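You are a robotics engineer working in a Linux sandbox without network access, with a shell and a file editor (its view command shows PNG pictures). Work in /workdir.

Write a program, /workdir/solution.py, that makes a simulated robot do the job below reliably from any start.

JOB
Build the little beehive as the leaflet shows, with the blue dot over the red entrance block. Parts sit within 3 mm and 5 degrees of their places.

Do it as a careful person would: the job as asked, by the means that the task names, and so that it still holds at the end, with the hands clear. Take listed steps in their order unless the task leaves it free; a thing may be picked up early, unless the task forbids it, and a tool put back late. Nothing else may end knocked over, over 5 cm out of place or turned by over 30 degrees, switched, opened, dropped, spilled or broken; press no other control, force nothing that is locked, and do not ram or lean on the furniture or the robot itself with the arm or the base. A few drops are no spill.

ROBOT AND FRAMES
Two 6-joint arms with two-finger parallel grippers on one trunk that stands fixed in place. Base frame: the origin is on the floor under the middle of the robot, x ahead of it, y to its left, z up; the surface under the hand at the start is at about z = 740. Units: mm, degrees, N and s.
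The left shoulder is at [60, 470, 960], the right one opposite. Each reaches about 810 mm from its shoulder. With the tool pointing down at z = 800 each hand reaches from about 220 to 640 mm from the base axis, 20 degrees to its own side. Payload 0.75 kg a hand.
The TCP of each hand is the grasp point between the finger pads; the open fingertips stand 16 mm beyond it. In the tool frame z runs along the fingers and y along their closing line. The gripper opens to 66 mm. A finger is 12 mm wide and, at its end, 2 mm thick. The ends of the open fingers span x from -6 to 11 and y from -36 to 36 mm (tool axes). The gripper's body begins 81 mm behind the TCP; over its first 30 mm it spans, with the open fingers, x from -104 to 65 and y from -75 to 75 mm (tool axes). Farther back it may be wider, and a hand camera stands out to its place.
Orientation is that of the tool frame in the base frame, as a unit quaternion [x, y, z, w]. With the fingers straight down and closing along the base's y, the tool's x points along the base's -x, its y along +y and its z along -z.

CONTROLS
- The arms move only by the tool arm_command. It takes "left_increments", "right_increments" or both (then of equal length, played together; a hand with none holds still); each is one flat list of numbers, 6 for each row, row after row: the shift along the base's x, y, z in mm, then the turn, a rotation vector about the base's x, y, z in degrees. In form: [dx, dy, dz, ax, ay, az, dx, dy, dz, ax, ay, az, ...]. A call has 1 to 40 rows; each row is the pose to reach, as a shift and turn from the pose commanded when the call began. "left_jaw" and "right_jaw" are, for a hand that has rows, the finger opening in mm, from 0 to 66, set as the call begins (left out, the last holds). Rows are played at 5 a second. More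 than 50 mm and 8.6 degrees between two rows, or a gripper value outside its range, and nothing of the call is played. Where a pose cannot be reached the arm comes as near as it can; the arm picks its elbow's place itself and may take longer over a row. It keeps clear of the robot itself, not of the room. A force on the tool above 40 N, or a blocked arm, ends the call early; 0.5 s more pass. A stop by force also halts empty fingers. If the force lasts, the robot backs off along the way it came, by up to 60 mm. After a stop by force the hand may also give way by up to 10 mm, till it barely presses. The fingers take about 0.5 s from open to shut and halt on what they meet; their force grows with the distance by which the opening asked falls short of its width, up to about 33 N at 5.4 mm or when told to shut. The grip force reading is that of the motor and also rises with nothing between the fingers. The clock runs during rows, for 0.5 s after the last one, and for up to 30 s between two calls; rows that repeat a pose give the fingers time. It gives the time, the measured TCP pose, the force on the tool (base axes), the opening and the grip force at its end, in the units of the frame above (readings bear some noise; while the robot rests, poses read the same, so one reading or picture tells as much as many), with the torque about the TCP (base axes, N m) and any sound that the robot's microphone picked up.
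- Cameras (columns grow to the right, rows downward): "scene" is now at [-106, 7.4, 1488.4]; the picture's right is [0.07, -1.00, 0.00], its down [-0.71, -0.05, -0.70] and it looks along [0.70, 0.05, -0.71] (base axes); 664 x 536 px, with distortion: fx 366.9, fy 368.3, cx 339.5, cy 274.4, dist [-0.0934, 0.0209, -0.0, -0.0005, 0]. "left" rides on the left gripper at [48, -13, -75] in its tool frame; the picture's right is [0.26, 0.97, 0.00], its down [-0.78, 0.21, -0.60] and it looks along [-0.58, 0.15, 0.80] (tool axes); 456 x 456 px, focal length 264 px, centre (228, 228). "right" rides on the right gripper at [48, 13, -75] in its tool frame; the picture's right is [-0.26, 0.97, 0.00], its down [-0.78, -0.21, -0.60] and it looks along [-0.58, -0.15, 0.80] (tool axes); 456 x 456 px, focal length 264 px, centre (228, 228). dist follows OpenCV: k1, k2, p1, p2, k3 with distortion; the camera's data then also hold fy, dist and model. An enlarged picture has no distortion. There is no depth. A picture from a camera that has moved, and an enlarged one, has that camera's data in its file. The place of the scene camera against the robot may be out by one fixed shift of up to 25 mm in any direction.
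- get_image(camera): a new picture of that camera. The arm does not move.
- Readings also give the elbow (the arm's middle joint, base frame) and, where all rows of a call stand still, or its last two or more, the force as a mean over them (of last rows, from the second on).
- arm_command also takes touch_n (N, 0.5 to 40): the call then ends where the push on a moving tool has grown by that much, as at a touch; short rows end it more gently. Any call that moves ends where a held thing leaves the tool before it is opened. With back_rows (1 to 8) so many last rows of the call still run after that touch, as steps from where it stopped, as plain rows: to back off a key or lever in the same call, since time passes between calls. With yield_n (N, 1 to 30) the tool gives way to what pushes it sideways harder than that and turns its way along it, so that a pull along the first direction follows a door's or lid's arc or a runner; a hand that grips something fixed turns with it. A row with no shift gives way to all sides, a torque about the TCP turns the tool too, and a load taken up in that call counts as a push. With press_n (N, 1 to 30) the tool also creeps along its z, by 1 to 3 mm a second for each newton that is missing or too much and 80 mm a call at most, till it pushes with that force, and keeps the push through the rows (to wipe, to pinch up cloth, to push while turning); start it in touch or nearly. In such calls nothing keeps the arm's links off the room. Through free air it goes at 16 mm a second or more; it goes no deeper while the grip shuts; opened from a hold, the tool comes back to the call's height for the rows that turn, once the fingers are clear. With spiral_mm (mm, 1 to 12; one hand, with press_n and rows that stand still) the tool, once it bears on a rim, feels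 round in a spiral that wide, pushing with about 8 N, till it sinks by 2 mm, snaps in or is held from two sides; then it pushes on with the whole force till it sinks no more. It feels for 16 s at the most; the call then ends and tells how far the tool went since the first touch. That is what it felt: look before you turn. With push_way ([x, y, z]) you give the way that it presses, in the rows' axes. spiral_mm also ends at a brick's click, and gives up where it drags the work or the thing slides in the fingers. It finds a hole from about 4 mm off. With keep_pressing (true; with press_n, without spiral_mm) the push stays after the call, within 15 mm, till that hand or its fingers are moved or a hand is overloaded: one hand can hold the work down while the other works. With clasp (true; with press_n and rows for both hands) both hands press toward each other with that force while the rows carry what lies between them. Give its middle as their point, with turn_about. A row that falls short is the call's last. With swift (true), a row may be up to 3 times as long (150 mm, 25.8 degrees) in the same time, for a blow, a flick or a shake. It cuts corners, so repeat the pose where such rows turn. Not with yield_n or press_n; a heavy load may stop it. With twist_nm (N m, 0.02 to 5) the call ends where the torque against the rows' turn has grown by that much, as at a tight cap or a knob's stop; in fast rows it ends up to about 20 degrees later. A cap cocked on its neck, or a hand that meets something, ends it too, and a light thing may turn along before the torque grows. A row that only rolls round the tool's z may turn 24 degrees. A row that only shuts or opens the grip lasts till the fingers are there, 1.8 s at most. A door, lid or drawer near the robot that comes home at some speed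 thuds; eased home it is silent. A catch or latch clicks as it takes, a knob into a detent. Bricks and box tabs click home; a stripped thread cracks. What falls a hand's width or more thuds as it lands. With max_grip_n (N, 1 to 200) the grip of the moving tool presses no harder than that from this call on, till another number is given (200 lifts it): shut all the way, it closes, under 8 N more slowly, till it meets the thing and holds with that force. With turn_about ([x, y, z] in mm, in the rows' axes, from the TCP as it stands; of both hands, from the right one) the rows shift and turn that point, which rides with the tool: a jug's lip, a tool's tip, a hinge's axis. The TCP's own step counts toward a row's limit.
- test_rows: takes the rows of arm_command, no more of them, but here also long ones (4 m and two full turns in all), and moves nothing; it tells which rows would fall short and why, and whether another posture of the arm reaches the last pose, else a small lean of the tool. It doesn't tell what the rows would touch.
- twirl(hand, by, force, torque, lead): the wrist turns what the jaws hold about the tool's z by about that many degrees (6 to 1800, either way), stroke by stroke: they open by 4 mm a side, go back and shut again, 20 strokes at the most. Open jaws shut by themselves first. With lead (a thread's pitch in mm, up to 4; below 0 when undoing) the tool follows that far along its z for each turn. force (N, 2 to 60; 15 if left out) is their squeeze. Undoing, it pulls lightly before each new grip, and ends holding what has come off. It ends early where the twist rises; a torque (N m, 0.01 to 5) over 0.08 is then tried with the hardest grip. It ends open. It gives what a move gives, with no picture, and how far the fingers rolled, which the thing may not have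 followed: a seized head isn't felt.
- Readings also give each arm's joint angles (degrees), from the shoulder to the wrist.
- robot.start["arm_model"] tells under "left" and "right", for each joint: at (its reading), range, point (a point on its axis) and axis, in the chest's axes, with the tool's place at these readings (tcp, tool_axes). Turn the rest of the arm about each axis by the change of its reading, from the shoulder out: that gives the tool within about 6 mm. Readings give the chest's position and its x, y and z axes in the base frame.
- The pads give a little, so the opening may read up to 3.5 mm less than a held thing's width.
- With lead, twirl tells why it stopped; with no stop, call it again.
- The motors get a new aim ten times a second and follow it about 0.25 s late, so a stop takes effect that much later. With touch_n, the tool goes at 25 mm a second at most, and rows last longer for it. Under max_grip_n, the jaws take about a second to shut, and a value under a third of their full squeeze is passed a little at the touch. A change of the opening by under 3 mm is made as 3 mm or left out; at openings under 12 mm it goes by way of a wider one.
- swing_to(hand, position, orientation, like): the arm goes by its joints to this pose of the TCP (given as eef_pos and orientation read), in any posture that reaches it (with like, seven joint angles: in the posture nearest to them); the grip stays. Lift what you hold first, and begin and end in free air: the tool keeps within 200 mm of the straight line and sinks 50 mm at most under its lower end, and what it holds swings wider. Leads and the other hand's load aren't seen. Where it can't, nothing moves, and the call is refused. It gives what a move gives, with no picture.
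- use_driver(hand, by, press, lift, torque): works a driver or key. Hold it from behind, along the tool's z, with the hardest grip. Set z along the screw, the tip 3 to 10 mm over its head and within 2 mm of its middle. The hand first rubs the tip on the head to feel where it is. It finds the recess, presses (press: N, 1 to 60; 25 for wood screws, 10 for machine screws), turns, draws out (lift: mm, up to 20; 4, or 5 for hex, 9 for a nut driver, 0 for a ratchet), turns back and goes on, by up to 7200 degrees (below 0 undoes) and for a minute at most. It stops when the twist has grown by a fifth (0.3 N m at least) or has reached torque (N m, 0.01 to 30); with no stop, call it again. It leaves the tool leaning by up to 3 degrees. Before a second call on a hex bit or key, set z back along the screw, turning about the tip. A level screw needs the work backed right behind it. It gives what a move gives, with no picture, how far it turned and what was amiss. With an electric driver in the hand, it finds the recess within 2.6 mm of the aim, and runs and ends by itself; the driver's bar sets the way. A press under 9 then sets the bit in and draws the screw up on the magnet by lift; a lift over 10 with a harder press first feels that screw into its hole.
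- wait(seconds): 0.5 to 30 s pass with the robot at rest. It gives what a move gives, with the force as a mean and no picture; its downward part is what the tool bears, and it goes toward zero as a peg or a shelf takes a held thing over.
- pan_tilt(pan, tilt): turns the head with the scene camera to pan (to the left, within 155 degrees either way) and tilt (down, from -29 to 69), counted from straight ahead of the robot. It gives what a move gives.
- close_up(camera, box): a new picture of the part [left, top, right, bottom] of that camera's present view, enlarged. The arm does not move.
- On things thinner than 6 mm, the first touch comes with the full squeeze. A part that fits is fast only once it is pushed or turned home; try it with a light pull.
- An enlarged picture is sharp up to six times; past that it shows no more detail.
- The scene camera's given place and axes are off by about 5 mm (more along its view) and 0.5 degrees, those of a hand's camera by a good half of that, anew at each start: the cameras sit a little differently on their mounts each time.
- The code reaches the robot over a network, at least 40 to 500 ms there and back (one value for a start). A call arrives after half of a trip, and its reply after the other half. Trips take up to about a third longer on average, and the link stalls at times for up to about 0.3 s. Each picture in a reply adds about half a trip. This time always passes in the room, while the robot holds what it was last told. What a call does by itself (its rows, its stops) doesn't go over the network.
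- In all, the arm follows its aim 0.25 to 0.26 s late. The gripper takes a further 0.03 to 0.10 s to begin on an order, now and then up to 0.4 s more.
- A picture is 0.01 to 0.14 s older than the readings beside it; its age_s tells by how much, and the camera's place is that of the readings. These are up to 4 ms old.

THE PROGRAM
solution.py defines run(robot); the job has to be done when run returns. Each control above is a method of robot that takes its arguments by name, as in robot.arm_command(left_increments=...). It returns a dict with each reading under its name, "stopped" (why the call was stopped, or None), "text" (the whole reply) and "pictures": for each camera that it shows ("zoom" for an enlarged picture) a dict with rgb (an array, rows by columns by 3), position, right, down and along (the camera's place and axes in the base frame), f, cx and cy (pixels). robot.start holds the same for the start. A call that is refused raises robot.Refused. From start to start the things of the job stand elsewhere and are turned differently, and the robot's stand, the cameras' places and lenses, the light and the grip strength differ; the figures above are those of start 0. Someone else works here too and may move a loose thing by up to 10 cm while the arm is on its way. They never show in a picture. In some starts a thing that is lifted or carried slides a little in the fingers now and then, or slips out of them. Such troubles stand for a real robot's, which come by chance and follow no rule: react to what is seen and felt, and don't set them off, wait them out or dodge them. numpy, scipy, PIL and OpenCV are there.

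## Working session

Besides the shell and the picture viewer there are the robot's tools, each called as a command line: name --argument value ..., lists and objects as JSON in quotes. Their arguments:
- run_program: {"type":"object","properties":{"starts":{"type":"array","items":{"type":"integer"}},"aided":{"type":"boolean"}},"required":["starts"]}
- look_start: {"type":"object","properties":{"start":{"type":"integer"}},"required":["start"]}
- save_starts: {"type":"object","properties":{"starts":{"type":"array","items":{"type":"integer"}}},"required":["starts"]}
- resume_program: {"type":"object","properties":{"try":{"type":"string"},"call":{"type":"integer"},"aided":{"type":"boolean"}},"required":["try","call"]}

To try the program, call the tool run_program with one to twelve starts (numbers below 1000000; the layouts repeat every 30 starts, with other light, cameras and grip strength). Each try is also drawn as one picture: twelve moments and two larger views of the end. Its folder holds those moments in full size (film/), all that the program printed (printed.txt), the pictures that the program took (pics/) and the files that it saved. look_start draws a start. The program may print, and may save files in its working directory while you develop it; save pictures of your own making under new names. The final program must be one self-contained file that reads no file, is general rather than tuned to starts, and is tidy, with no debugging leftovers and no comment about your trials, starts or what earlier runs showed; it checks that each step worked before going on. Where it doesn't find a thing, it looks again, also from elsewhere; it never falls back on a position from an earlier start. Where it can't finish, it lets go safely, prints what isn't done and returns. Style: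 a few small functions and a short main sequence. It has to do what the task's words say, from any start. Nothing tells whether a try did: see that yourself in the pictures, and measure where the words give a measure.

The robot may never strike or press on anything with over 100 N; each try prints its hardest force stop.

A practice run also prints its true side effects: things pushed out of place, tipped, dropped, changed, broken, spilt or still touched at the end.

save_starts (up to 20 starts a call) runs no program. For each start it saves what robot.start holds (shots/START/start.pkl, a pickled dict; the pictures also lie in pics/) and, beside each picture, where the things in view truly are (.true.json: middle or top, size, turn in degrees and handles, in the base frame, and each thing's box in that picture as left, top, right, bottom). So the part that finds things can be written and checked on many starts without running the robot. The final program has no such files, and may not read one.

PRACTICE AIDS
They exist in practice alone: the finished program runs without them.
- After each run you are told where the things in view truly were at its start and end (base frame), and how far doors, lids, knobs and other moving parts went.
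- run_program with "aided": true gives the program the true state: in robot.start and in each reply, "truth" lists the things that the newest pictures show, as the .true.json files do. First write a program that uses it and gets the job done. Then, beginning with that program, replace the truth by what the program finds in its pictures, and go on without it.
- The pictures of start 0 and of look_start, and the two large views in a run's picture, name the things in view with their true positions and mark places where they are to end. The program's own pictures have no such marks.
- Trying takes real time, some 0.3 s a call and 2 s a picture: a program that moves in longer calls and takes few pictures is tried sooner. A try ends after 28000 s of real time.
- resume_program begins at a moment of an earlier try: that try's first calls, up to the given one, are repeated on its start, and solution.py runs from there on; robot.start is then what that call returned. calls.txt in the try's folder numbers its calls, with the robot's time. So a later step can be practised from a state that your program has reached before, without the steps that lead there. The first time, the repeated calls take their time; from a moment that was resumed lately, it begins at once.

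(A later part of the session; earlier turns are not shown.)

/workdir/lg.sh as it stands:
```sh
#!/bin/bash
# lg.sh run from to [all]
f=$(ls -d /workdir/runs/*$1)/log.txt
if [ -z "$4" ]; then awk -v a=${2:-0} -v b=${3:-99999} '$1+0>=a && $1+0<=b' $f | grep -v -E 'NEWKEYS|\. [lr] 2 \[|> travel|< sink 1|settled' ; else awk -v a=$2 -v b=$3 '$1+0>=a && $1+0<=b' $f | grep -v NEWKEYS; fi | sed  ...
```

```bash
cd /workdir; ./lg.sh 011_start13 40 400 | grep -v -E '^ ?[0-9]+ [0-9]+ \. ' | cut -c1-230
```

```text
 43 130 = track block 0.63 [0.63, 0.0] [290.5 295.1 740.1] [0. -0. -87.6] d [0. 0.2 0. 0. -0. -0.1] TRUE d=[8.5 9.9 0.2] yaw 93.0 tilt 0 z [740.0, 755.0]
 47 137 > place block V(left 0.3 G(15,[0. 0. 12.],tilt 20,side 0))
 47 137 > viewpoint right
 51 158 > insert left
 51 158 > look_at_seat left 2.00
 54 158 = track floor 0.67 [0.78, 0.69, 0.64] [462.4 222.1 740.2] [-0. -0. -100.5] d [0. -0.1 0. 0. -0. -0.1] TRUE d=[9.9 10. -6.8] yaw -100.0 tilt 0 z [740.0, 792.0]
 54 158 = track block 0.75 [0.82, 0.61, 0.72] [403.2 231.6 812.8] [0.2 0.5 79.2] d [-1. 0.4 1.1 -0.1 0.7 0.1] TRUE d=[9.8 10.3 -0.5] yaw -101.0 tilt 0 z [812.0, 828.0]
 56 162 > look_at_seat left 1.00
 59 162 = track floor 0.71 [0.82, 0.76, 0.66] [462.4 222.1 740.2] [-0. -0. -100.5] d [0. -0. -0. 0. -0. 0.] TRUE d=[9.9 10. -6.8] yaw -100.0 tilt 0 z [740.0, 792.0]
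 59 162 = track block 0.74 [0.78, 0.67, 0.7] [406.2 232.1 786.7] [0.1 0.6 79.5] d [0. 0.1 -0.4 -0. 0.4 -0.1] TRUE d=[9.8 9.8 -0.5] yaw -101.0 tilt 1 z [786.0, 802.0]
 65 171 SINK block True [0. 0.] from [-0. -0.2 19.8 0.1 0.1 0.1] to [-0.7 -1.4 0.6 -0.4 0.1 -0.1]
 65 171 > let_go left 33.00
 70 175 = track floor 0.65 [0.57, 0.73, 0.64] [462.5 222.1 740.2] [-0. -0. -100.5] d [-0. 0.1 -0. 0. 0. 0.] TRUE d=[9.8 10. -6.8] yaw -100.0 tilt 0 z [740.0, 792.0]
 70 175 = track block 0.57 [0.48, 0.67, 0.56] [406.4 231.7 764.1] [-0.1 -0.3 79.6] d [-0.1 0. 0. 0.1 -0. 0.] TRUE d=[9.6 10.4 0.1] yaw -100.0 tilt 0 z [764.0, 779.0]
 70 175 SEATED block True [-0.8 -0.6 0.1 -0.2 -0.3 0.1] TRUE d=[9.6 10.4 0.1] yaw -100.0 tilt 0 z [764.0, 779.0]
 70 175 > fit_part box
 70 175 > review
 71 175 > choose_plan box
 71 175 < choose_plan P(0.1 V(left 0.0 G(7.2,[4. -61.4 95.],tilt 10,side 0)) - V(left 0.1 G(7.2,[4. -61.4 95.],tilt 10,side 0)) [462.5 222.1 779.9] [-0. -0. -100.5]) cpu 0.5
 71 175 > pick box V(left 0.0 G(7.2,[4. -61.4 95.],tilt 10,side 0))
 71 175 > close_on left box G(7.2,[4. -61.4 95.],tilt 10,side 0) 25.20
 75 183 = track box 0.80 [0.78, 0.78] [542.8 514.2 739.8] [-0.1 0. -96.4] d [-0.2 0. -0. 0. -0. -0.] TRUE d=[9.3 9.8 0.2] yaw -96.0 tilt 0 z [740.0, 850.0]
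 79 187 = track box 0.79 [0.77, 0.8] [543. 514.3 739.8] [-0. 0. -96.4] d [-0.1 0.1 -0. 0. 0. -0.] TRUE d=[9.2 9.7 0.2] yaw -96.0 tilt 0 z [740.0, 850.0]
 83 193 > place box V(left 0.1 G(7.2,[4. -61.4 95.],tilt 10,side 0))
 83 193 > viewpoint right
 85 204 > insert left
 85 204 > look_at_seat left 2.00
 88 204 = track floor 0.55 [0.64, 0.58, 0.53] [462.9 222. 740.3] [-0. 0. -100.6] d [0.2 0.4 0. -0. 0. -0.1] TRUE d=[9.4 10.1 -6.8] yaw -100.0 tilt 0 z [740.0, 792.0]
 88 204 = track box 0.78 [0.62, 0.76, 0.81] [460.9 220.7 815.9] [-1. 0.3 -100.4] d [0.3 -2.8 -1.7 -1.2 0.3 0.2] TRUE d=[9.4 10.7 0.1] yaw -100.0 tilt 1 z [814.0, 927.0]
 90 209 > look_at_seat left 1.00
 93 209 = track floor 0.53 [0.8, 0.57, 0.47] [462.9 222.1 740.3] [-0. 0. -100.5] d [-0.2 -0. 0. -0. 0. 0.1] TRUE d=[9.4 10. -6.8] yaw -100.0 tilt 0 z [740.0, 792.0]
 93 209 = track box 0.80 [0.77, 0.76, 0.83] [463.3 220.7 798.1] [-0.1 -0.1 -100.7] d [0.2 -0.1 -0.2 -0. -0. 0.] TRUE d=[8.8 10.1 -0.1] yaw -101.0 tilt 0 z [798.0, 909.0]
 96 216 SINK box True [0. 0.] from [1.2 -0.1 17. -0.1 -0.1 -0.3] to [0.8 0.5 -0.1 0.1 -0.2 0.]
 96 216 > let_go left 25.20
 101 220 = track floor 0.73 [0.8, 0.75, 0.7] [462.8 222. 740.3] [-0.1 -0. -100.5] d [0.1 -0.1 0. -0. -0. -0.] TRUE d=[9.5 10.1 -6.8] yaw -100.0 tilt 0 z [740.0, 792.0]
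 101 220 = track box 0.80 [0.78, 0.79, 0.81] [463.2 221.7 779.7] [-0.1 0. -100.4] d [0. -0. -0. -0. 0. 0.] TRUE d=[8.9 10.3 0.3] yaw -100.0 tilt 0 z [780.0, 890.0]
 101 220 < place cpu 5.1
 101 220 SEATED box True [0.3 0.5 -0.3 -0.1 0. 0.2] TRUE d=[8.9 10.3 0.3] yaw -100.0 tilt 0 z [780.0, 890.0]
 101 220 < fit_part cpu 6.6
 101 220 > fit_part screen
 101 220 > review
 102 220 > choose_plan screen
 102 220 < choose_plan P(4.0 V(right 1.2 G(5,[0. -45. 112.],tilt 40,side 0)) [290. 0. 927.] [0. 0. 0.] V(left 0.6 G(5,[0. 0. 112.],tilt 30,side 0)) [454.2 172.5 763.7] [0.1 -0. 79.6]) cpu 2.3
 102 220 > pick screen V(right 1.2 G(5,[0. -45. 112.],tilt 40,side 0))
 102 220 > close_on right screen G(5,[0. -45. 112.],tilt 40,side 0) 23.00
 107 240 = track rack 0.70 [0.59, 0.78] [448.3 -40.9 739.8] [-0.1 -0.1 -98.6] d [-0.1 0.4 -0. -0. -0. -0.] TRUE d=[8.7 10.9 0.2] yaw -99.0 tilt 0 z [740.0, 770.0]
 107 240 = track screen 0.61 [0.69, 0.63] [435. -140.3 752.] [0.7 3.7 -98.8] d [-2.7 1.7 0. 0.7 1.3 0.2] TRUE d=[7.4 11.1 -0.3] yaw -99.0 tilt 4 z [752.0, 875.0]
 110 244 = track rack 0.75 [0.7, 0.77] [448.3 -41. 739.8] [-0.1 -0.1 -98.7] d [0. 0. 0. -0. -0. -0.1] TRUE d=[8.7 10.9 0.2] yaw -99.0 tilt 0 z [740.0, 770.0]
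 110 244 = track screen 0.74 [0.79, 0.52] [434.5 -140.1 752.3] [0.5 3.7 -98.8] d [-0.1 -0.2 0. -0.1 0. 0.] TRUE d=[7.6 11. -0.6] yaw -99.0 tilt 4 z [752.0, 875.0]
 117 255 > hand_over screen P(4.0 V(right 1.2 G(5,[0. -45. 112.],tilt 40,side 0)) [290. 0. 927.] [0. 0. 0.] V(left 0.6 G(5,[0. 0. 112.],tilt 30,side 0)) [454.2 172.5 763.7] [0.1 -0. 79.6])
 119 272 > close_on left screen G(5,[0. 0. 112.],tilt 30,side 0) 23.00
 123 278 = track screen 0.69 [0.61, 0.73] [293.5 -8.2 925.9] [-3.5 -0.9 0.1] d [1.7 -6. -2.5 -3.3 -0.4 -0.1] TRUE d=[8.4 10.4 -0.3] yaw 0.0 tilt 4 z [922.0, 1052.0]
 126 280 = track screen 0.68 [0.62, 0.71] [293.4 -8.3 926.1] [-3.5 -0.9 0.1] d [-0.1 -0.1 0.2 -0. -0. 0.] TRUE d=[8.5 10.5 -0.5] yaw 0.0 tilt 4 z [922.0, 1052.0]
 129 285 > let_go right 18.20
 131 289 > place screen V(left 0.6 G(5,[0. 0. 112.],tilt 30,side 0))
 131 289 > viewpoint right
 135 312 > insert left
 135 312 > look_at_seat left 2.00
 138 312 = track floor 0.72 [0.77, 0.68, 0.72] [463.1 222.2 740.3] [-0. 0. -100.6] d [-0.2 0.2 -0. -0. 0. -0.] TRUE d=[9.2 9.9 -6.8] yaw -100.0 tilt 0 z [740.0, 792.0]
 138 312 = track screen 0.46 [0.62, 0.43, 0.39] [453.2 171.5 909.6] [0.3 0.5 79.4] d [-0.9 0.4 -0.1 -0.1 0. -0.1] TRUE d=[8.3 10. -0.] yaw 79.0 tilt 1 z [909.0, 1033.0]
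 139 317 > look_at_seat left 1.00
 142 317 = track floor 0.70 [0.74, 0.65, 0.71] [463. 222. 740.3] [-0. 0. -100.5] d [0.2 -0.1 0. -0. 0. 0.] TRUE d=[9.3 10.1 -6.9] yaw -100.0 tilt 0 z [740.0, 792.0]
 142 317 = track screen 0.46 [0.63, 0.4, 0.39] [453.5 172.1 880.8] [0.1 -0. 79.8] d [-0.1 -0.2 -0. -0.1 0.1 -0.] TRUE d=[8.4 10.9 -0.3] yaw 80.0 tilt 0 z [881.0, 1004.0]
 155 340 SINK screen True [0. 0.] from [-0.1 -0.1 115.3 -0.1 0. 0.1] to [-1.2 0.5 0.3 -0. 0.1 -0.4]
 155 340 > let_go left 23.00
 160 344 = track floor 0.65 [0.67, 0.62, 0.64] [462.9 222. 740.3] [-0.1 0. -100.6] d [-0. -0. 0. -0. -0. -0.] TRUE d=[9.3 10.1 -6.9] yaw -100.0 tilt 0 z [740.0, 792.0]
 160 344 = track screen 0.55 [0.56, 0.45, 0.59] [452.4 171.8 763.6] [1. -0. 79.6] d [-0. 0.2 -0. 0.1 -0. 0.] TRUE d=[9.6 10.4 -0.1] yaw 80.0 tilt 0 z [764.0, 887.0]
 160 344 < place cpu 6.0
 160 344 SEATED screen True [-1. 0.7 -0.1 0.8 0. -0.] TRUE d=[9.6 10.4 -0.1] yaw 80.0 tilt 0 z [764.0, 887.0]
 160 344 < fit_part cpu 11.5
 160 344 > fit_part feeder
 160 344 > review
 161 344 > choose_plan feeder
 161 344 < choose_plan P(8.4 V(right 0.6 G(36,[0. -34. 80.],tilt 20,side 0)) - V(right 3.7 G(36,[0. -34. 80.],tilt 20,side 0)) [265.3 165.6 740.] [0. 0. 13.2]) cpu 4.8
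 161 344 > pick feeder V(right 0.6 G(36,[0. -34. 80.],tilt 20,side 0))
 161 344 > close_on right feeder G(36,[0. -34. 80.],tilt 20,side 0) 54.00
 166 370 = track feeder 0.76 [0.86, 0.54] [526.1 -249.8 740.] [0. 0.1 -124.1] d [-0.1 0.9 -0. 0. -0. -0.1] TRUE d=[8.9 10.8 0.] yaw -124.0 tilt 0 z [740.0, 854.0]
 170 374 = track feeder 0.78 [0.85, 0.55] [526.3 -249.6 739.9] [0. 0.1 -124.] d [-0.2 0. -0. -0. 0. 0.1] TRUE d=[8.8 10.7 0.1] yaw -124.0 tilt 0 z [740.0, 854.0]
 174 380 > place feeder V(right 3.7 G(36,[0. -34. 80.],tilt 20,side 0))
 174 380 > viewpoint left
 179 413 > insert right
 179 413 > look_at_seat right 2.00
 182 413 = track feeder 0.71 [0.84, 0.71, 0.63] [266.2 164.8 759.4] [-0.4 0.2 13.1] d [0.4 1.4 0.4 -0.1 -0. 0.] TRUE d=[9.7 10.8 -0.4] yaw 13.0 tilt 0 z [759.0, 873.0]
 183 416 > look_at_seat right 1.00
 186 416 = track feeder 0.71 [0.85, 0.71, 0.62] [267.1 166.9 749.7] [-0. -0.4 13.] d [0.1 0.1 0.1 0.1 -0. -0.] TRUE d=[9.2 10.1 0.3] yaw 13.0 tilt 1 z [749.0, 864.0]
 192 423 SINK feeder True [0. 0.] from [-2.8 -1.5 0.4 -0.1 0.6 0.] to [0.5 0.4 0.5 0.2 -0.1 -0.1]
 192 423 > let_go right 54.00
 197 427 = track feeder 0.70 [0.83, 0.7, 0.63] [265.5 166.1 740.2] [-0. 0.1 13.1] d [-0.2 0.1 -0.3 -0.2 0.2 -0.] TRUE d=[9.4 10.9 -0.2] yaw 13.0 tilt 0 z [740.0, 854.0]
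 197 427 SEATED feeder False [-15.5 184.6 -23.9 -0.1 0.1 -66.6] TRUE d=[9.4 10.9 -0.2] yaw 13.0 tilt 0 z [740.0, 854.0]
 197 427 > review
 198 427 > choose_plan feeder
 198 427 < choose_plan P(0.5 V(left 0.1 G(4,[0. 0. 104.],tilt 10,side 0)) - V(left 0.4 G(4,[0. 0. 104.],tilt 10,side 0)) [449.9 148.2 763.7] [0.1 -0.1 79.6]) cpu 3.3
 198 427 > pick feeder V(left 0.1 G(4,[0. 0. 104.],tilt 10,side 0))
 199 439 > close_on left feeder G(4,[0. 0. 104.],tilt 10,side 0) 22.00
 203 444 = track feeder 0.65 [0.71, 0.62] [265.6 166.1 740.2] [-0. 0.1 13.] d [0.1 -0. 0. -0. -0. -0.] TRUE d=[9.4 10.9 -0.2] yaw 13.0 tilt 0 z [740.0, 854.0]
 208 449 = track feeder 0.66 [0.74, 0.62] [265.6 166.1 740.2] [-0. 0.1 13.1] d [-0. 0. 0. 0. -0. 0.1] TRUE d=[9.4 10.9 -0.2] yaw 13.0 tilt 0 z [740.0, 854.0]
 213 457 > place feeder V(left 0.4 G(4,[0. 0. 104.],tilt 10,side 0))
 213 457 > viewpoint right
 216 471 > insert left
 216 471 > look_at_seat left 2.00
 219 471 = track floor 0.71 [0.75, 0.63, 0.72] [463. 221.7 740.3] [-0.1 0. -100.5] d [0.1 -0.1 0. 0. 0. 0.] TRUE d=[9.3 10.4 -6.9] yaw -100.0 tilt 0 z [740.0, 792.0]
 219 471 = track feeder 0.57 [0.57, 0.56, 0.55] [449.8 147.3 909.2] [0.4 -0.2 80.1] d [0.5 1.2 0.2 0.4 -0.1 0.1] TRUE d=[8.8 11. -0.2] yaw 80.0 tilt 0 z [909.0, 1023.0]
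 220 475 > look_at_seat left 1.00
 223 475 = track floor 0.72 [0.77, 0.69, 0.7] [463.1 221.9 740.3] [-0.1 0. -100.5] d [-0.2 0.1 -0. -0. 0. -0.] TRUE d=[9.2 10.2 -6.9] yaw -100.0 tilt 0 z [740.0, 792.0]
 223 475 = track feeder 0.57 [0.56, 0.58, 0.56] [448.7 149.9 892.4] [0.6 -0.3 79.7] d [0.2 0.1 -0.2 -0. -0. 0.] TRUE d=[7.8 10.5 0.6] yaw 80.0 tilt 0 z [892.0, 1007.0]
 235 500 SINK feeder True [0. 0.] from [0.5 1.9 130.9 0.4 -0.1 -0.1] to [-1.4 -1.8 0.1 -0.3 0.2 -0.2]
 235 500 > let_go left 22.00
 240 503 = track floor 0.67 [0.65, 0.68, 0.67] [463.1 221.8 740.3] [-0.1 0. -100.5] d [0.1 0. 0. -0. -0. 0.] TRUE d=[9.2 10.3 -6.9] yaw -100.0 tilt 0 z [740.0, 792.0]
 240 503 = track feeder 0.60 [0.6, 0.54, 0.63] [451.2 146.2 763.7] [0.1 -0.1 79.4] d [0. 0. 0. 0. -0.1 0.2] TRUE d=[8.7 11. 0.3] yaw 80.0 tilt 0 z [764.0, 878.0]
 240 503 < place cpu 5.5
 240 503 SEATED feeder True [-1.8 -1.6 0. -0. -0.1 -0.3] TRUE d=[8.7 11. 0.3] yaw 80.0 tilt 0 z [764.0, 878.0]
 240 503 < fit_part cpu 17.6
 240 503 > fit_part frame
 240 503 > review
 241 503 > choose_plan frame
 241 503 < choose_plan P(0.9 V(left 0.2 G(8,[0. 0. 97.],tilt 20,side 0)) - V(left 0.6 G(8,[0. 0. 97.],tilt 20,side 0)) [457.6 190. 784.9] [-0.1 0.1 -100.3]) cpu 2.1
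 241 503 > pick frame V(left 0.2 G(8,[0. 0. 97.],tilt 20,side 0))
 242 514 > close_on left frame G(8,[0. 0. 97.],tilt 20,side 0) 26.00
 247 532 = track rack 0.73 [0.74, 0.72] [448.5 -41.1 739.9] [-0.2 -0.1 -98.7] d [-0. -0. 0. -0. 0. -0.] TRUE d=[8.4 11.1 0.1] yaw -99.0 tilt 0 z [740.0, 770.0]
 247 532 = track frame 0.73 [0.88, 0.55] [464.3 58. 751.9] [0.3 0.2 -98.7] d [-0.2 0.2 0.1 0.3 0.2 0.1] TRUE d=[8.9 10.1 0.1] yaw -99.0 tilt 0 z [752.0, 854.0]
 253 538 = track rack 0.72 [0.72, 0.72] [448.5 -41.1 739.9] [-0.2 -0.1 -98.7] d [0. -0. 0. -0. 0. -0.] TRUE d=[8.5 11.1 0.1] yaw -99.0 tilt 0 z [740.0, 770.0]
 253 538 = track frame 0.72 [0.86, 0.51] [464.4 58. 752.] [0.4 0.3 -98.7] d [-0. 0. 0. 0. 0. 0.] TRUE d=[9. 10.1 -0.] yaw -99.0 tilt 0 z [752.0, 854.0]
 257 546 > place frame V(left 0.6 G(8,[0. 0. 97.],tilt 20,side 0))
 257 546 > viewpoint right
 260 563 > insert left
 260 563 > look_at_seat left 2.00
 263 563 = track floor 0.71 [0.76, 0.69, 0.7] [463. 221.9 740.3] [-0.1 0. -100.5] d [-0.1 -0.1 -0. -0. 0. -0.] TRUE d=[9.3 10.2 -6.9] yaw -100.0 tilt 0 z [740.0, 792.0]
 263 563 = track frame 0.61 [0.78, 0.56, 0.61] [459.7 192.3 913.9] [0.1 1.2 -100.] d [-0.8 0.4 -0.3 -0.2 0.9 0.3] TRUE d=[8.5 10.7 0.1] yaw -100.0 tilt 1 z [914.0, 1016.0]
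 265 573 > look_at_seat left 1.00
 268 573 = track floor 0.66 [0.74, 0.66, 0.65] [462.9 221.8 740.3] [-0.1 0. -100.5] d [0.1 -0. 0. -0. -0. 0.] TRUE d=[9.4 10.3 -6.9] yaw -100.0 tilt 0 z [740.0, 792.0]
 268 573 = track frame 0.74 [0.71, 0.69, 0.8] [457.4 190.9 818.2] [-0.4 -0. -100.4] d [-0.3 -0. -0.1 -0. 0.2 0.1] TRUE d=[8.2 10.2 -0.2] yaw -100.0 tilt 0 z [818.0, 921.0]
 273 582 SINK frame True [0. 0.] from [0.2 0.3 30.7 0.2 -0.1 0.1] to [0.4 0.3 0.7 0.1 -0.1 0.]
 273 582 > let_go left 16.00
 278 586 = track floor 0.67 [0.7, 0.69, 0.65] [462.9 221.8 740.3] [-0.1 0. -100.5] d [-0. -0. -0. -0. 0. 0.] TRUE d=[9.3 10.3 -6.9] yaw -100.0 tilt 0 z [740.0, 792.0]
 278 586 = track frame 0.73 [0.76, 0.63, 0.65] [457.4 189.7 785.7] [0.1 -0. -100.1] d [-0. -0. 0. -0. 0. 0.] TRUE d=[8.7 10.2 0.3] yaw -100.0 tilt 0 z [786.0, 888.0]
 278 586 < place cpu 7.0
 278 586 SEATED frame True [0.2 -0.2 0.7 0.2 -0.1 0.3] TRUE d=[8.7 10.2 0.3] yaw -100.0 tilt 0 z [786.0, 888.0]
 278 586 < fit_part cpu 11.5
 278 586 > fit_part frame
 278 586 > review
 279 586 > choose_plan frame
 279 586 < choose_plan P(0.7 V(left 0.4 G(8,[0. 0. 97.],tilt 20,side 0)) - V(left 0.3 G(8,[0. 0. 97.],tilt 20,side 0)) [462.5 217.5 785.] [-0.1 0.1 -100.3]) cpu 2.2
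 279 586 > pick frame V(left 0.4 G(8,[0. 0. 97.],tilt 20,side 0))
 281 601 > close_on left frame G(8,[0. 0. 97.],tilt 20,side 0) 26.00
 285 605 = track rack 0.76 [0.7, 0.79] [448.5 -41. 739.9] [-0.2 -0.1 -98.7] d [-0.1 0. 0. -0. 0. 0.] TRUE d=[8.4 11. 0.1] yaw -99.0 tilt 0 z [740.0, 770.0]
 285 605 = track frame 0.85 [0.87, 0.6] [458.1 18.5 752.] [0.1 0.1 -98.7] d [0.1 0.1 0.1 0.1 -0. -0.] TRUE d=[8. 10.6 0.] yaw -99.0 tilt 0 z [752.0, 854.0]
 292 613 = track rack 0.75 [0.67, 0.8] [448.5 -41. 739.9] [-0.2 -0.1 -98.7] d [-0. -0.1 0. -0. 0. 0.] TRUE d=[8.5 11. 0.1] yaw -99.0 tilt 0 z [740.0, 770.0]
 292 613 = track frame 0.83 [0.86, 0.61] [457.7 18.4 752.3] [-0.1 -0. -98.8] d [0.1 -0.1 0.1 -0.1 -0.1 -0.1] TRUE d=[8.2 10.6 -0.3] yaw -99.0 tilt 0 z [752.0, 854.0]
 296 621 > place frame V(left 0.3 G(8,[0. 0. 97.],tilt 20,side 0))
 296 621 > viewpoint right
 299 636 > insert left
 299 636 > look_at_seat left 2.00
 302 636 = track floor 0.71 [0.73, 0.74, 0.69] [463.2 221.9 740.3] [-0.1 0. -100.5] d [-0.1 0.3 0. 0. 0. -0.] TRUE d=[9.1 10.2 -6.9] yaw -100.0 tilt 0 z [740.0, 792.0]
 302 636 = track frame 0.61 [0.79, 0.55, 0.61] [463.1 220.4 917.3] [0.2 0.8 -100.] d [-1.9 -0.6 -0.6 -0. 0.7 0.4] TRUE d=[8.2 10.3 -0.3] yaw -100.0 tilt 1 z [917.0, 1020.0]
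 304 646 > look_at_seat left 1.00
 307 646 ! look_at_seat LinAlgError('SVD did not converge')
 307 646 ! insert LinAlgError('SVD did not converge')
 307 646 ! place LinAlgError('SVD did not converge')
 307 646 ! fit_part LinAlgError('SVD did not converge')
 307 646 Traceback (most recent call last):
 307 646 left errors [-0.5 0.1 -0.1 1.5 -0.7 2.1] base [-10.9 -11.6 2. 0.1 0.1 0.] sag [-0.04, -1.04, -0.47, 0.11, -0.28, -0.22] fric [0.39, 0.72, 0.45, 0.15, 0.11, 0.37]
 307 646 right errors [0.9 -0.1 0.2 -3.2 -2.9 -2.4] base [-17.6 -7.9 0.4 -0.4 0.1 -0.] sag [-0.09, -0.85, -0.78, 0.21, 0.35, 0.35] fric [0.35, 0.7, 0.46, 0.19, 0.05, 0.35]
 307 646 END roof [366.8 571.5 739.9] [-0.2 -0.1 84.1] rel [-326.1 -158.7 -0.6] [-0.2 -0. -175.4]
 307 646 END feeder [451.4 146.2 763.7] [0.1 -0. 79.4] rel [76.6 2.1 23.4] [0. -0. 179.9]
 307 646 END leaflet [722.8 144.7 740.] [0. -0. -82.2] rel [28.5 269.3 -0.1] [0.1 -0. 18.3]
 307 646 END box [463.5 221.5 779.8] [-0.1 0.1 -100.4] rel [0.3 0.3 39.5] [-0.1 0.1 0.2]
 307 646 END rack [448.5 -41. 739.9] [-0.2 -0.1 -98.7] rel [261.1 33.5 -0.3] [-0.2 -0.1 1.8]
 307 646 END floor [463.2 221.9 740.3] [-0.1 0. -100.5] rel [-0. -0. 0.] [-0. 0. -0.]
 307 646 END board [262.1 -29.2 740.] [-0. 0. 76.2] rel [283.6 -151.9 -0.4] [-0.1 0. 176.7]
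 307 646 END block [407.2 231.5 764.3] [-0. -0.4 79.5] rel [0.7 -56.9 23.9] [-0.1 -0.4 -180.]
 307 646 END screen [453. 171.3 763.7] [0.7 0.1 79.7] rel [51.6 -0.8 23.4] [0.6 0.1 -179.8]
 307 646 END frame [457.7 189.9 785.7] [0.1 0.1 -100.1] rel [32.4 0.4 45.4] [0.1 0.1 0.4]
 307 646 END frame [462.8 217.5 816.7] [-0.1 0.1 -100.6] rel [4.3 0.3 76.4] [-0.1 0.1 -0.]
 307 646 END frame [451.8 -19.8 751.9] [-0. 0.9 -98.3] rel [239.7 32.9 11.7] [0. 0.8 2.2]
 307 646 END frame [445.4 -60.5 751.8] [-0.1 0.2 -98.7] rel [280.9 34.1 11.6] [-0. 0.2 1.8]
 307 646 END frame [439.2 -100.8 751.9] [-0.1 -0.3 -98.8] rel [321.7 35.3 11.7] [-0. -0.3 1.7]
```

View /workdir/runs/011_start13/film.png

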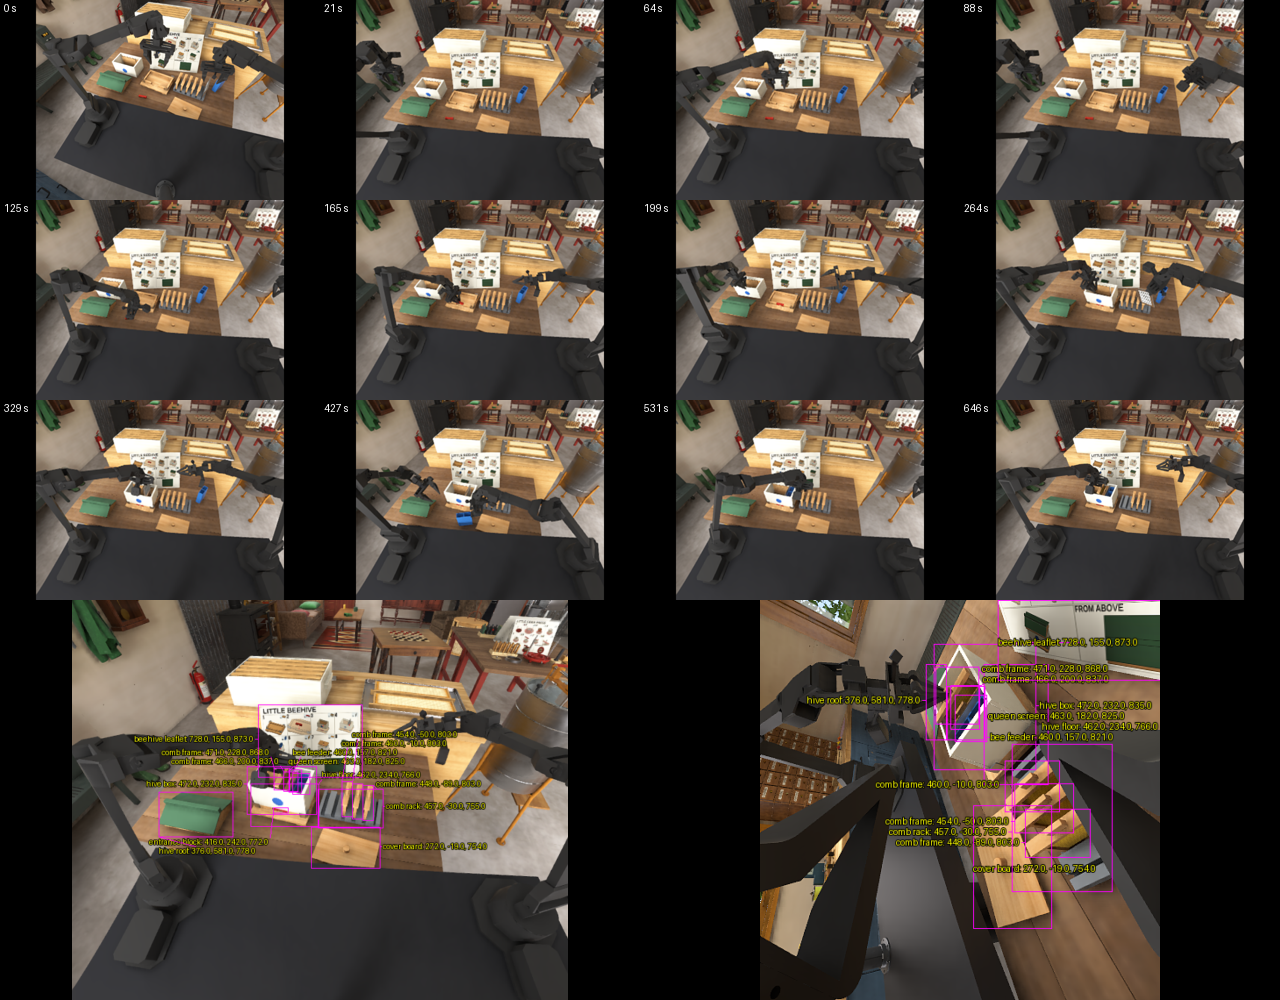

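```bash
cd /workdir && ./lg.sh 011_start2 40 400 | grep -E 'SINK|SEATED|choose_plan P|!|errors' | cut -c1-250; ./lg.sh 011_start13 223 236 all | cut -c1-150;  ./lg.sh 011_start13 247 256 all | cut -c1-150; ./lg.sh 011_start13 285 295 all | cut -c1-150
```

```text
 57 183 SINK block True [0. 0.] from [-0.1 -0.1 21.2 -0. 0.2 -0.1] to [0.3 -0.5 0.2 -0.4 -0.3 -0.1]
 62 188 SEATED block True [-0.2 -0.2 -0.3 0.2 0.8 -0.6] TRUE d=[-11.2 -1.8 0.7] yaw 174.0 tilt 0 z [764.0, 779.0]
 63 188 < choose_plan P(0.2 V(left 0.1 G(7.2,[4. -61.4 95.],tilt 10,side 0)) - V(left 0.2 G(7.2,[4. -61.4 95.],tilt 10,side 0)) [484.8 179.8 779.8] [0. -0. -5.8]) cpu 0.3
 93 267 SINK box True [0. 0.] from [0.8 -1. 16.3 -0.1 -0.2 -0.1] to [-0.3 0.1 0.1 0. 0.1 0.]
 98 272 SEATED box True [-0.1 0.1 -0.1 0. -0. 0.1] TRUE d=[-10.6 -1.9 0.3] yaw -6.0 tilt 0 z [780.0, 890.0]
 99 272 < choose_plan P(4.3 V(right 1.5 G(5,[0. -45. 112.],tilt 40,side 0)) [290. 0. 927.] [0. 0. 0.] V(left 0.6 G(5,[0. 0. 112.],tilt 30,side 0)) [534.5 175.2 763.7] [0. -0. -5.6]) cpu 1.8
 146 399 SINK screen False [0. 0.] from [-0.7 1.1 114.9 0.3 0.1 0.1] to [0.1 -0.6 68.4 -0.3 -0.5 -0.2]
 156 417 SINK screen True [0. 0.] from [-0.2 0.8 72.5 -0.1 0.1 0.3] to [0.4 -0.1 0.7 -0.2 -0.2 0.1]
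 161 422 SEATED screen True [0.2 0.3 0.2 0.2 -0.3 -0.] TRUE d=[-11.3 -2.4 -0.3] yaw -6.0 tilt 0 z [764.0, 887.0]
 162 422 ! choose_plan Trouble('no hand can bring the feeder to its place')
 162 422 SEATED feeder False [-7.5 -549.6 -23. -0.1 0.1 72.6] TRUE d=[-10.8 -1.5 0.] yaw -113.0 tilt 0 z [740.0, 854.0]
 166 446 ! choose_plan Trouble('no hand can bring the feeder to its place')
 166 446 SEATED feeder False [-7.5 -549.6 -23. -0.1 0.1 72.6] TRUE d=[-10.8 -1.5 0.] yaw -113.0 tilt 0 z [740.0, 854.0]
 167 446 ! choose_plan Trouble('no hand can bring the feeder to its place')
 167 446 SEATED feeder False [-7.5 -549.6 -23. -0.1 0.1 72.6] TRUE d=[-10.8 -1.5 0.] yaw -113.0 tilt 0 z [740.0, 854.0]
 168 446 ! choose_plan Trouble('no hand can bring the feeder to its place')
 168 446 SEATED feeder False [-7.5 -549.6 -23. -0.1 0.1 72.6] TRUE d=[-10.8 -1.5 0.] yaw -113.0 tilt 0 z [740.0, 854.0]
 169 446 ! choose_plan Trouble('no hand can bring the feeder to its place')
 169 446 SEATED feeder False [-7.5 -549.6 -23. -0.1 0.1 72.6] TRUE d=[-10.8 -1.5 0.] yaw -113.0 tilt 0 z [740.0, 854.0]
 170 446 ! choose_plan Trouble('no hand can bring the feeder to its place')
 170 446 SEATED feeder False [-7.5 -549.6 -23. -0.1 0.1 72.6] TRUE d=[-10.8 -1.5 0.] yaw -113.0 tilt 0 z [740.0, 854.0]
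 170 446 ! fit_part Trouble('the feeder does not sit in its place')
 170 446 left errors [-0.9 0.4 -0.4 3.5 -0.5 3.1] base [7.6 -2.3 1. 0.3 -0.1 -0.] sag [-0.18, -0.31, -0.59, -0.0, 0.07, -0.14] fric [0.29, 0.55, 0.35, 0.2, 0.07, 0.38]
 170 446 right errors [0.5 0. -0.2 -1.6 2.2 -2.7] base [16.9 3. 0.1 -0.2 0.1 0.] sag [-0.01, -0.27, -0.43, 0.01, -0.03, -0.19] fric [0.29, 0.62, 0.34, 0.06, 0.03, 0.22]
 223 475 = track floor 0.72 [0.77, 0.69, 0.7] [463.1 221.9 740.3] [-0.1 0. -100.5] d [-0.2 0.1 -0. -0. 0. -0.] TRUE d=[9.2 10.2 -6.9] yaw -100.0 tilt 
 223 475 = track feeder 0.57 [0.56, 0.58, 0.56] [448.7 149.9 892.4] [0.6 -0.3 79.7] d [0.2 0.1 -0.2 -0. -0. 0.] TRUE d=[7.8 10.5 0.6] yaw 80.0 tilt 0 
 224 478 . l 2 [0.4 -3.5 3.7 -0.4 -0.7 -0.1] at [459.4, 165.2, 1008.2] F [-0.1, 1.6, -5.8] op 3.1 26.0 
 225 479 . l 2 [-0.3 -0.6 0.7 -0.3 -0.1 -0.4] at [458.7, 165.2, 1009.7] F [-2.6, 1.1, -5.5] op 3.1 25.8 
 225 479 settled [-0.03, 0.78, -0.39, -0.4, -0.1, -0.02] q [-33.1 27. 61.9 -10.8 87.9 -115.]
 226 481 . l 5 [-0.3 1. -12.5 0.3 0.2 0.1] at [459.5, 164.8, 999.0] F [13.7, -7.8, 1.7] op 3.1 25.9 
 227 483 . l 8 [1.3 -0.8 -28.7 0.7 1.1 0.1] at [459.4, 165.0, 981.4] F [-4.8, 3.3, 0.9] op 3.1 25.6 
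 228 484 . l 5 [0.1 -0.1 -9.2 0. 0.1 0.4] at [460.3, 164.8, 974.4] F [1.4, 0.0, 3.3] op 3.1 26.2 
 229 487 . l 8 [-0. -0.6 -15.2 -0.1 0. -0.2] at [458.9, 164.4, 959.0] F [1.6, -1.9, 3.3] op 3.1 26.2 
 230 489 . l 8 [0.8 0.8 -15.6 0.3 -0.1 0.4] at [460.1, 164.7, 943.8] F [0.5, -0.2, 3.9] op 3.1 25.9 
 231 491 . l 8 [-0. -0.6 -15.1 -0.1 0. -0.2] at [460.5, 164.8, 928.6] F [0.4, -0.8, 3.4] op 3.1 25.6 
 232 493 . l 8 [0. -0.5 -15.1 -0.1 0.1 0.1] at [460.0, 164.3, 914.3] F [1.7, -1.0, 2.7] op 3.1 25.9 
 233 496 . l 8 [0.5 0.4 -14.4 0.1 -0.1 0.] at [460.4, 164.4, 899.6] F [1.7, -1.0, 2.3] op 3.1 26.2 
 234 498 . l 8 [0. -0.5 -14.6 -0.1 0.1 0.1] at [459.9, 164.8, 885.0] F [0.8, -0.7, 2.8] op 3.1 25.7 
 235 500 . l 5 [5.1 -2.7 -1.4 -0.4 -0.9 0.3] at [461.5, 163.4, 878.8] F [-11.5, 7.6, -0.1] op 3.1 26.0 
 235 500 SINK feeder True [0. 0.] from [0.5 1.9 130.9 0.4 -0.1 -0.1] to [-1.4 -1.8 0.1 -0.3 0.2 -0.2]
 235 500 > let_go left 22.00
 236 501 . l 3 [-1.8 0.5 5.2 -0.1 -0. -0.3] {'left_jaw': 22.0} at [462.1, 163.4, 878.9] F [2.5, -0.6, -0.4] op 22.1 0.1 
 247 532 = track rack 0.73 [0.74, 0.72] [448.5 -41.1 739.9] [-0.2 -0.1 -98.7] d [-0. -0. 0. -0. 0. -0.] TRUE d=[8.4 11.1 0.1] yaw -99.0 tilt 0 z [740.
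 247 532 = track frame 0.73 [0.88, 0.55] [464.3 58. 751.9] [0.3 0.2 -98.7] d [-0.2 0.2 0.1 0.3 0.2 0.1] TRUE d=[8.9 10.1 0.1] yaw -99.0 tilt 0 z [752.
 248 535 . l 7 [13.5 0.3 -31. 0.6 -0.5 1.1] at [460.2, 75.3, 877.4] F [-8.0, 7.8, 0.6] op 26.0 0.1 
 249 536 . l 2 [-8.2 -3. 6.5 -0.3 -0.2 -1.1] at [458.8, 74.6, 875.7] F [8.8, -8.3, -0.9] op 26.0 0.1 
 250 537 . l 2 [6.2 2.5 6.2 -0.3 -0.1 0.5] at [458.3, 75.5, 876.0] F [2.1, -4.2, -4.6] op 26.0 0.0 
 251 538 . l 2 [-1.1 -4.3 -5.5 -0.3 0. -0.1] at [459.3, 74.4, 877.7] F [-4.2, 5.7, -1.2] op 26.0 0.0 
 251 538 settled [0.47, -0.05, -0.58, 0.1, 0.11, 0.06] q [-49.1 36.6 72.6 14.8 56.9 129.8]
 253 538 = track rack 0.72 [0.72, 0.72] [448.5 -41.1 739.9] [-0.2 -0.1 -98.7] d [0. -0. 0. -0. 0. -0.] TRUE d=[8.5 11.1 0.1] yaw -99.0 tilt 0 z [740.0
 253 538 = track frame 0.72 [0.86, 0.51] [464.4 58. 752.] [0.4 0.3 -98.7] d [-0. 0. 0. 0. 0. 0.] TRUE d=[9. 10.1 -0.] yaw -99.0 tilt 0 z [752.0, 854.0
 254 542 . l 6 [10.3 2.6 -27.3 0.8 0.1 0.2] at [466.5, 72.9, 856.0] F [-9.3, 9.0, 1.8] op 26.0 0.0 
 254 542 settled [-0.15, 0.61, 0.42, 0.06, -0.05, -0.06] q [-48.6 39.5 71.8 14.9 54.8 129.6]
 255 543 . l 3 [-4.5 -0.9 2.9 0.1 0.3 -0.1] {'left_jaw': 0.0} at [467.2, 72.9, 856.4] F [-0.3, 1.5, -0.1] op 6.9 25.7 
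 256 545 . l 10 [0.2 -0.7 50.1 -0.5 -0.7 -0.4] at [465.3, 74.3, 893.1] F [-0.1, 0.4, -4.7] op 6.9 26.1 
 285 605 = track rack 0.76 [0.7, 0.79] [448.5 -41. 739.9] [-0.2 -0.1 -98.7] d [-0.1 0. 0. -0. 0. 0.] TRUE d=[8.4 11. 0.1] yaw -99.0 tilt 0 z [740.0, 7
 285 605 = track frame 0.85 [0.87, 0.6] [458.1 18.5 752.] [0.1 0.1 -98.7] d [0.1 0.1 0.1 0.1 -0. -0.] TRUE d=[8. 10.6 0.] yaw -99.0 tilt 0 z [752.0, 8
 286 609 . l 7 [16.1 -1.7 -28.1 -0.5 0.2 -0.3] at [455.0, 34.2, 876.8] F [-9.8, 11.4, -0.7] op 25.8 0.0 
 287 610 . l 2 [-8.2 0.8 7.1 0.3 0.1 0.4] at [453.6, 36.7, 873.6] F [9.4, -11.6, -0.6] op 25.8 0.0 
 288 611 . l 2 [3. -5.3 8.3 -1.2 -1. -0.1] at [454.8, 35.2, 875.6] F [-0.6, 1.2, -2.8] op 25.8 0.0 
 289 612 . l 2 [-4.2 3.8 -5.8 1. 0.9 -0.2] at [452.9, 37.4, 874.2] F [10.5, -12.9, -3.1] op 25.8 0.0 
 290 613 . l 2 [3.8 -5.4 7.5 -1.2 -1.2 -0.2] at [455.4, 33.5, 879.5] F [6.4, -6.6, -3.3] op 25.8 0.1 
 290 613 settled [2.99, 1.15, -1.75, -0.46, 0.51, -0.18] q [-52.1 42.4 61.7 14.5 61.9 128.1]
 292 613 = track rack 0.75 [0.67, 0.8] [448.5 -41. 739.9] [-0.2 -0.1 -98.7] d [-0. -0.1 0. -0. 0. 0.] TRUE d=[8.5 11. 0.1] yaw -99.0 tilt 0 z [740.0, 
 292 613 = track frame 0.83 [0.86, 0.61] [457.7 18.4 752.3] [-0.1 -0. -98.8] d [0.1 -0.1 0.1 -0.1 -0.1 -0.1] TRUE d=[8.2 10.6 -0.3] yaw -99.0 tilt 0 z
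 293 616 . l 6 [11. 5.6 -36.4 1.2 1.6 0.6] at [460.2, 33.6, 857.4] F [-9.7, 10.6, 0.1] op 25.8 0.2 
 294 617 . l 2 [-0.2 1.2 -0.6 0.3 0.3 0.1] at [460.8, 34.8, 856.8] F [-10.5, 11.7, 0.5] op 25.8 0.1 
 294 617 settled [-0.23, -0.69, -0.19, 0.14, -0.23, -0.0] q [-51.5 45.2 60.8 14.1 60.9 128.5]
 295 618 . l 3 [-3. -1.7 5.2 -0.2 -0.2 -0.1] {'left_jaw': 0.0} at [460.7, 34.7, 856.8] F [-2.1, 2.3, 0.3] op 6.9 26.6 
```

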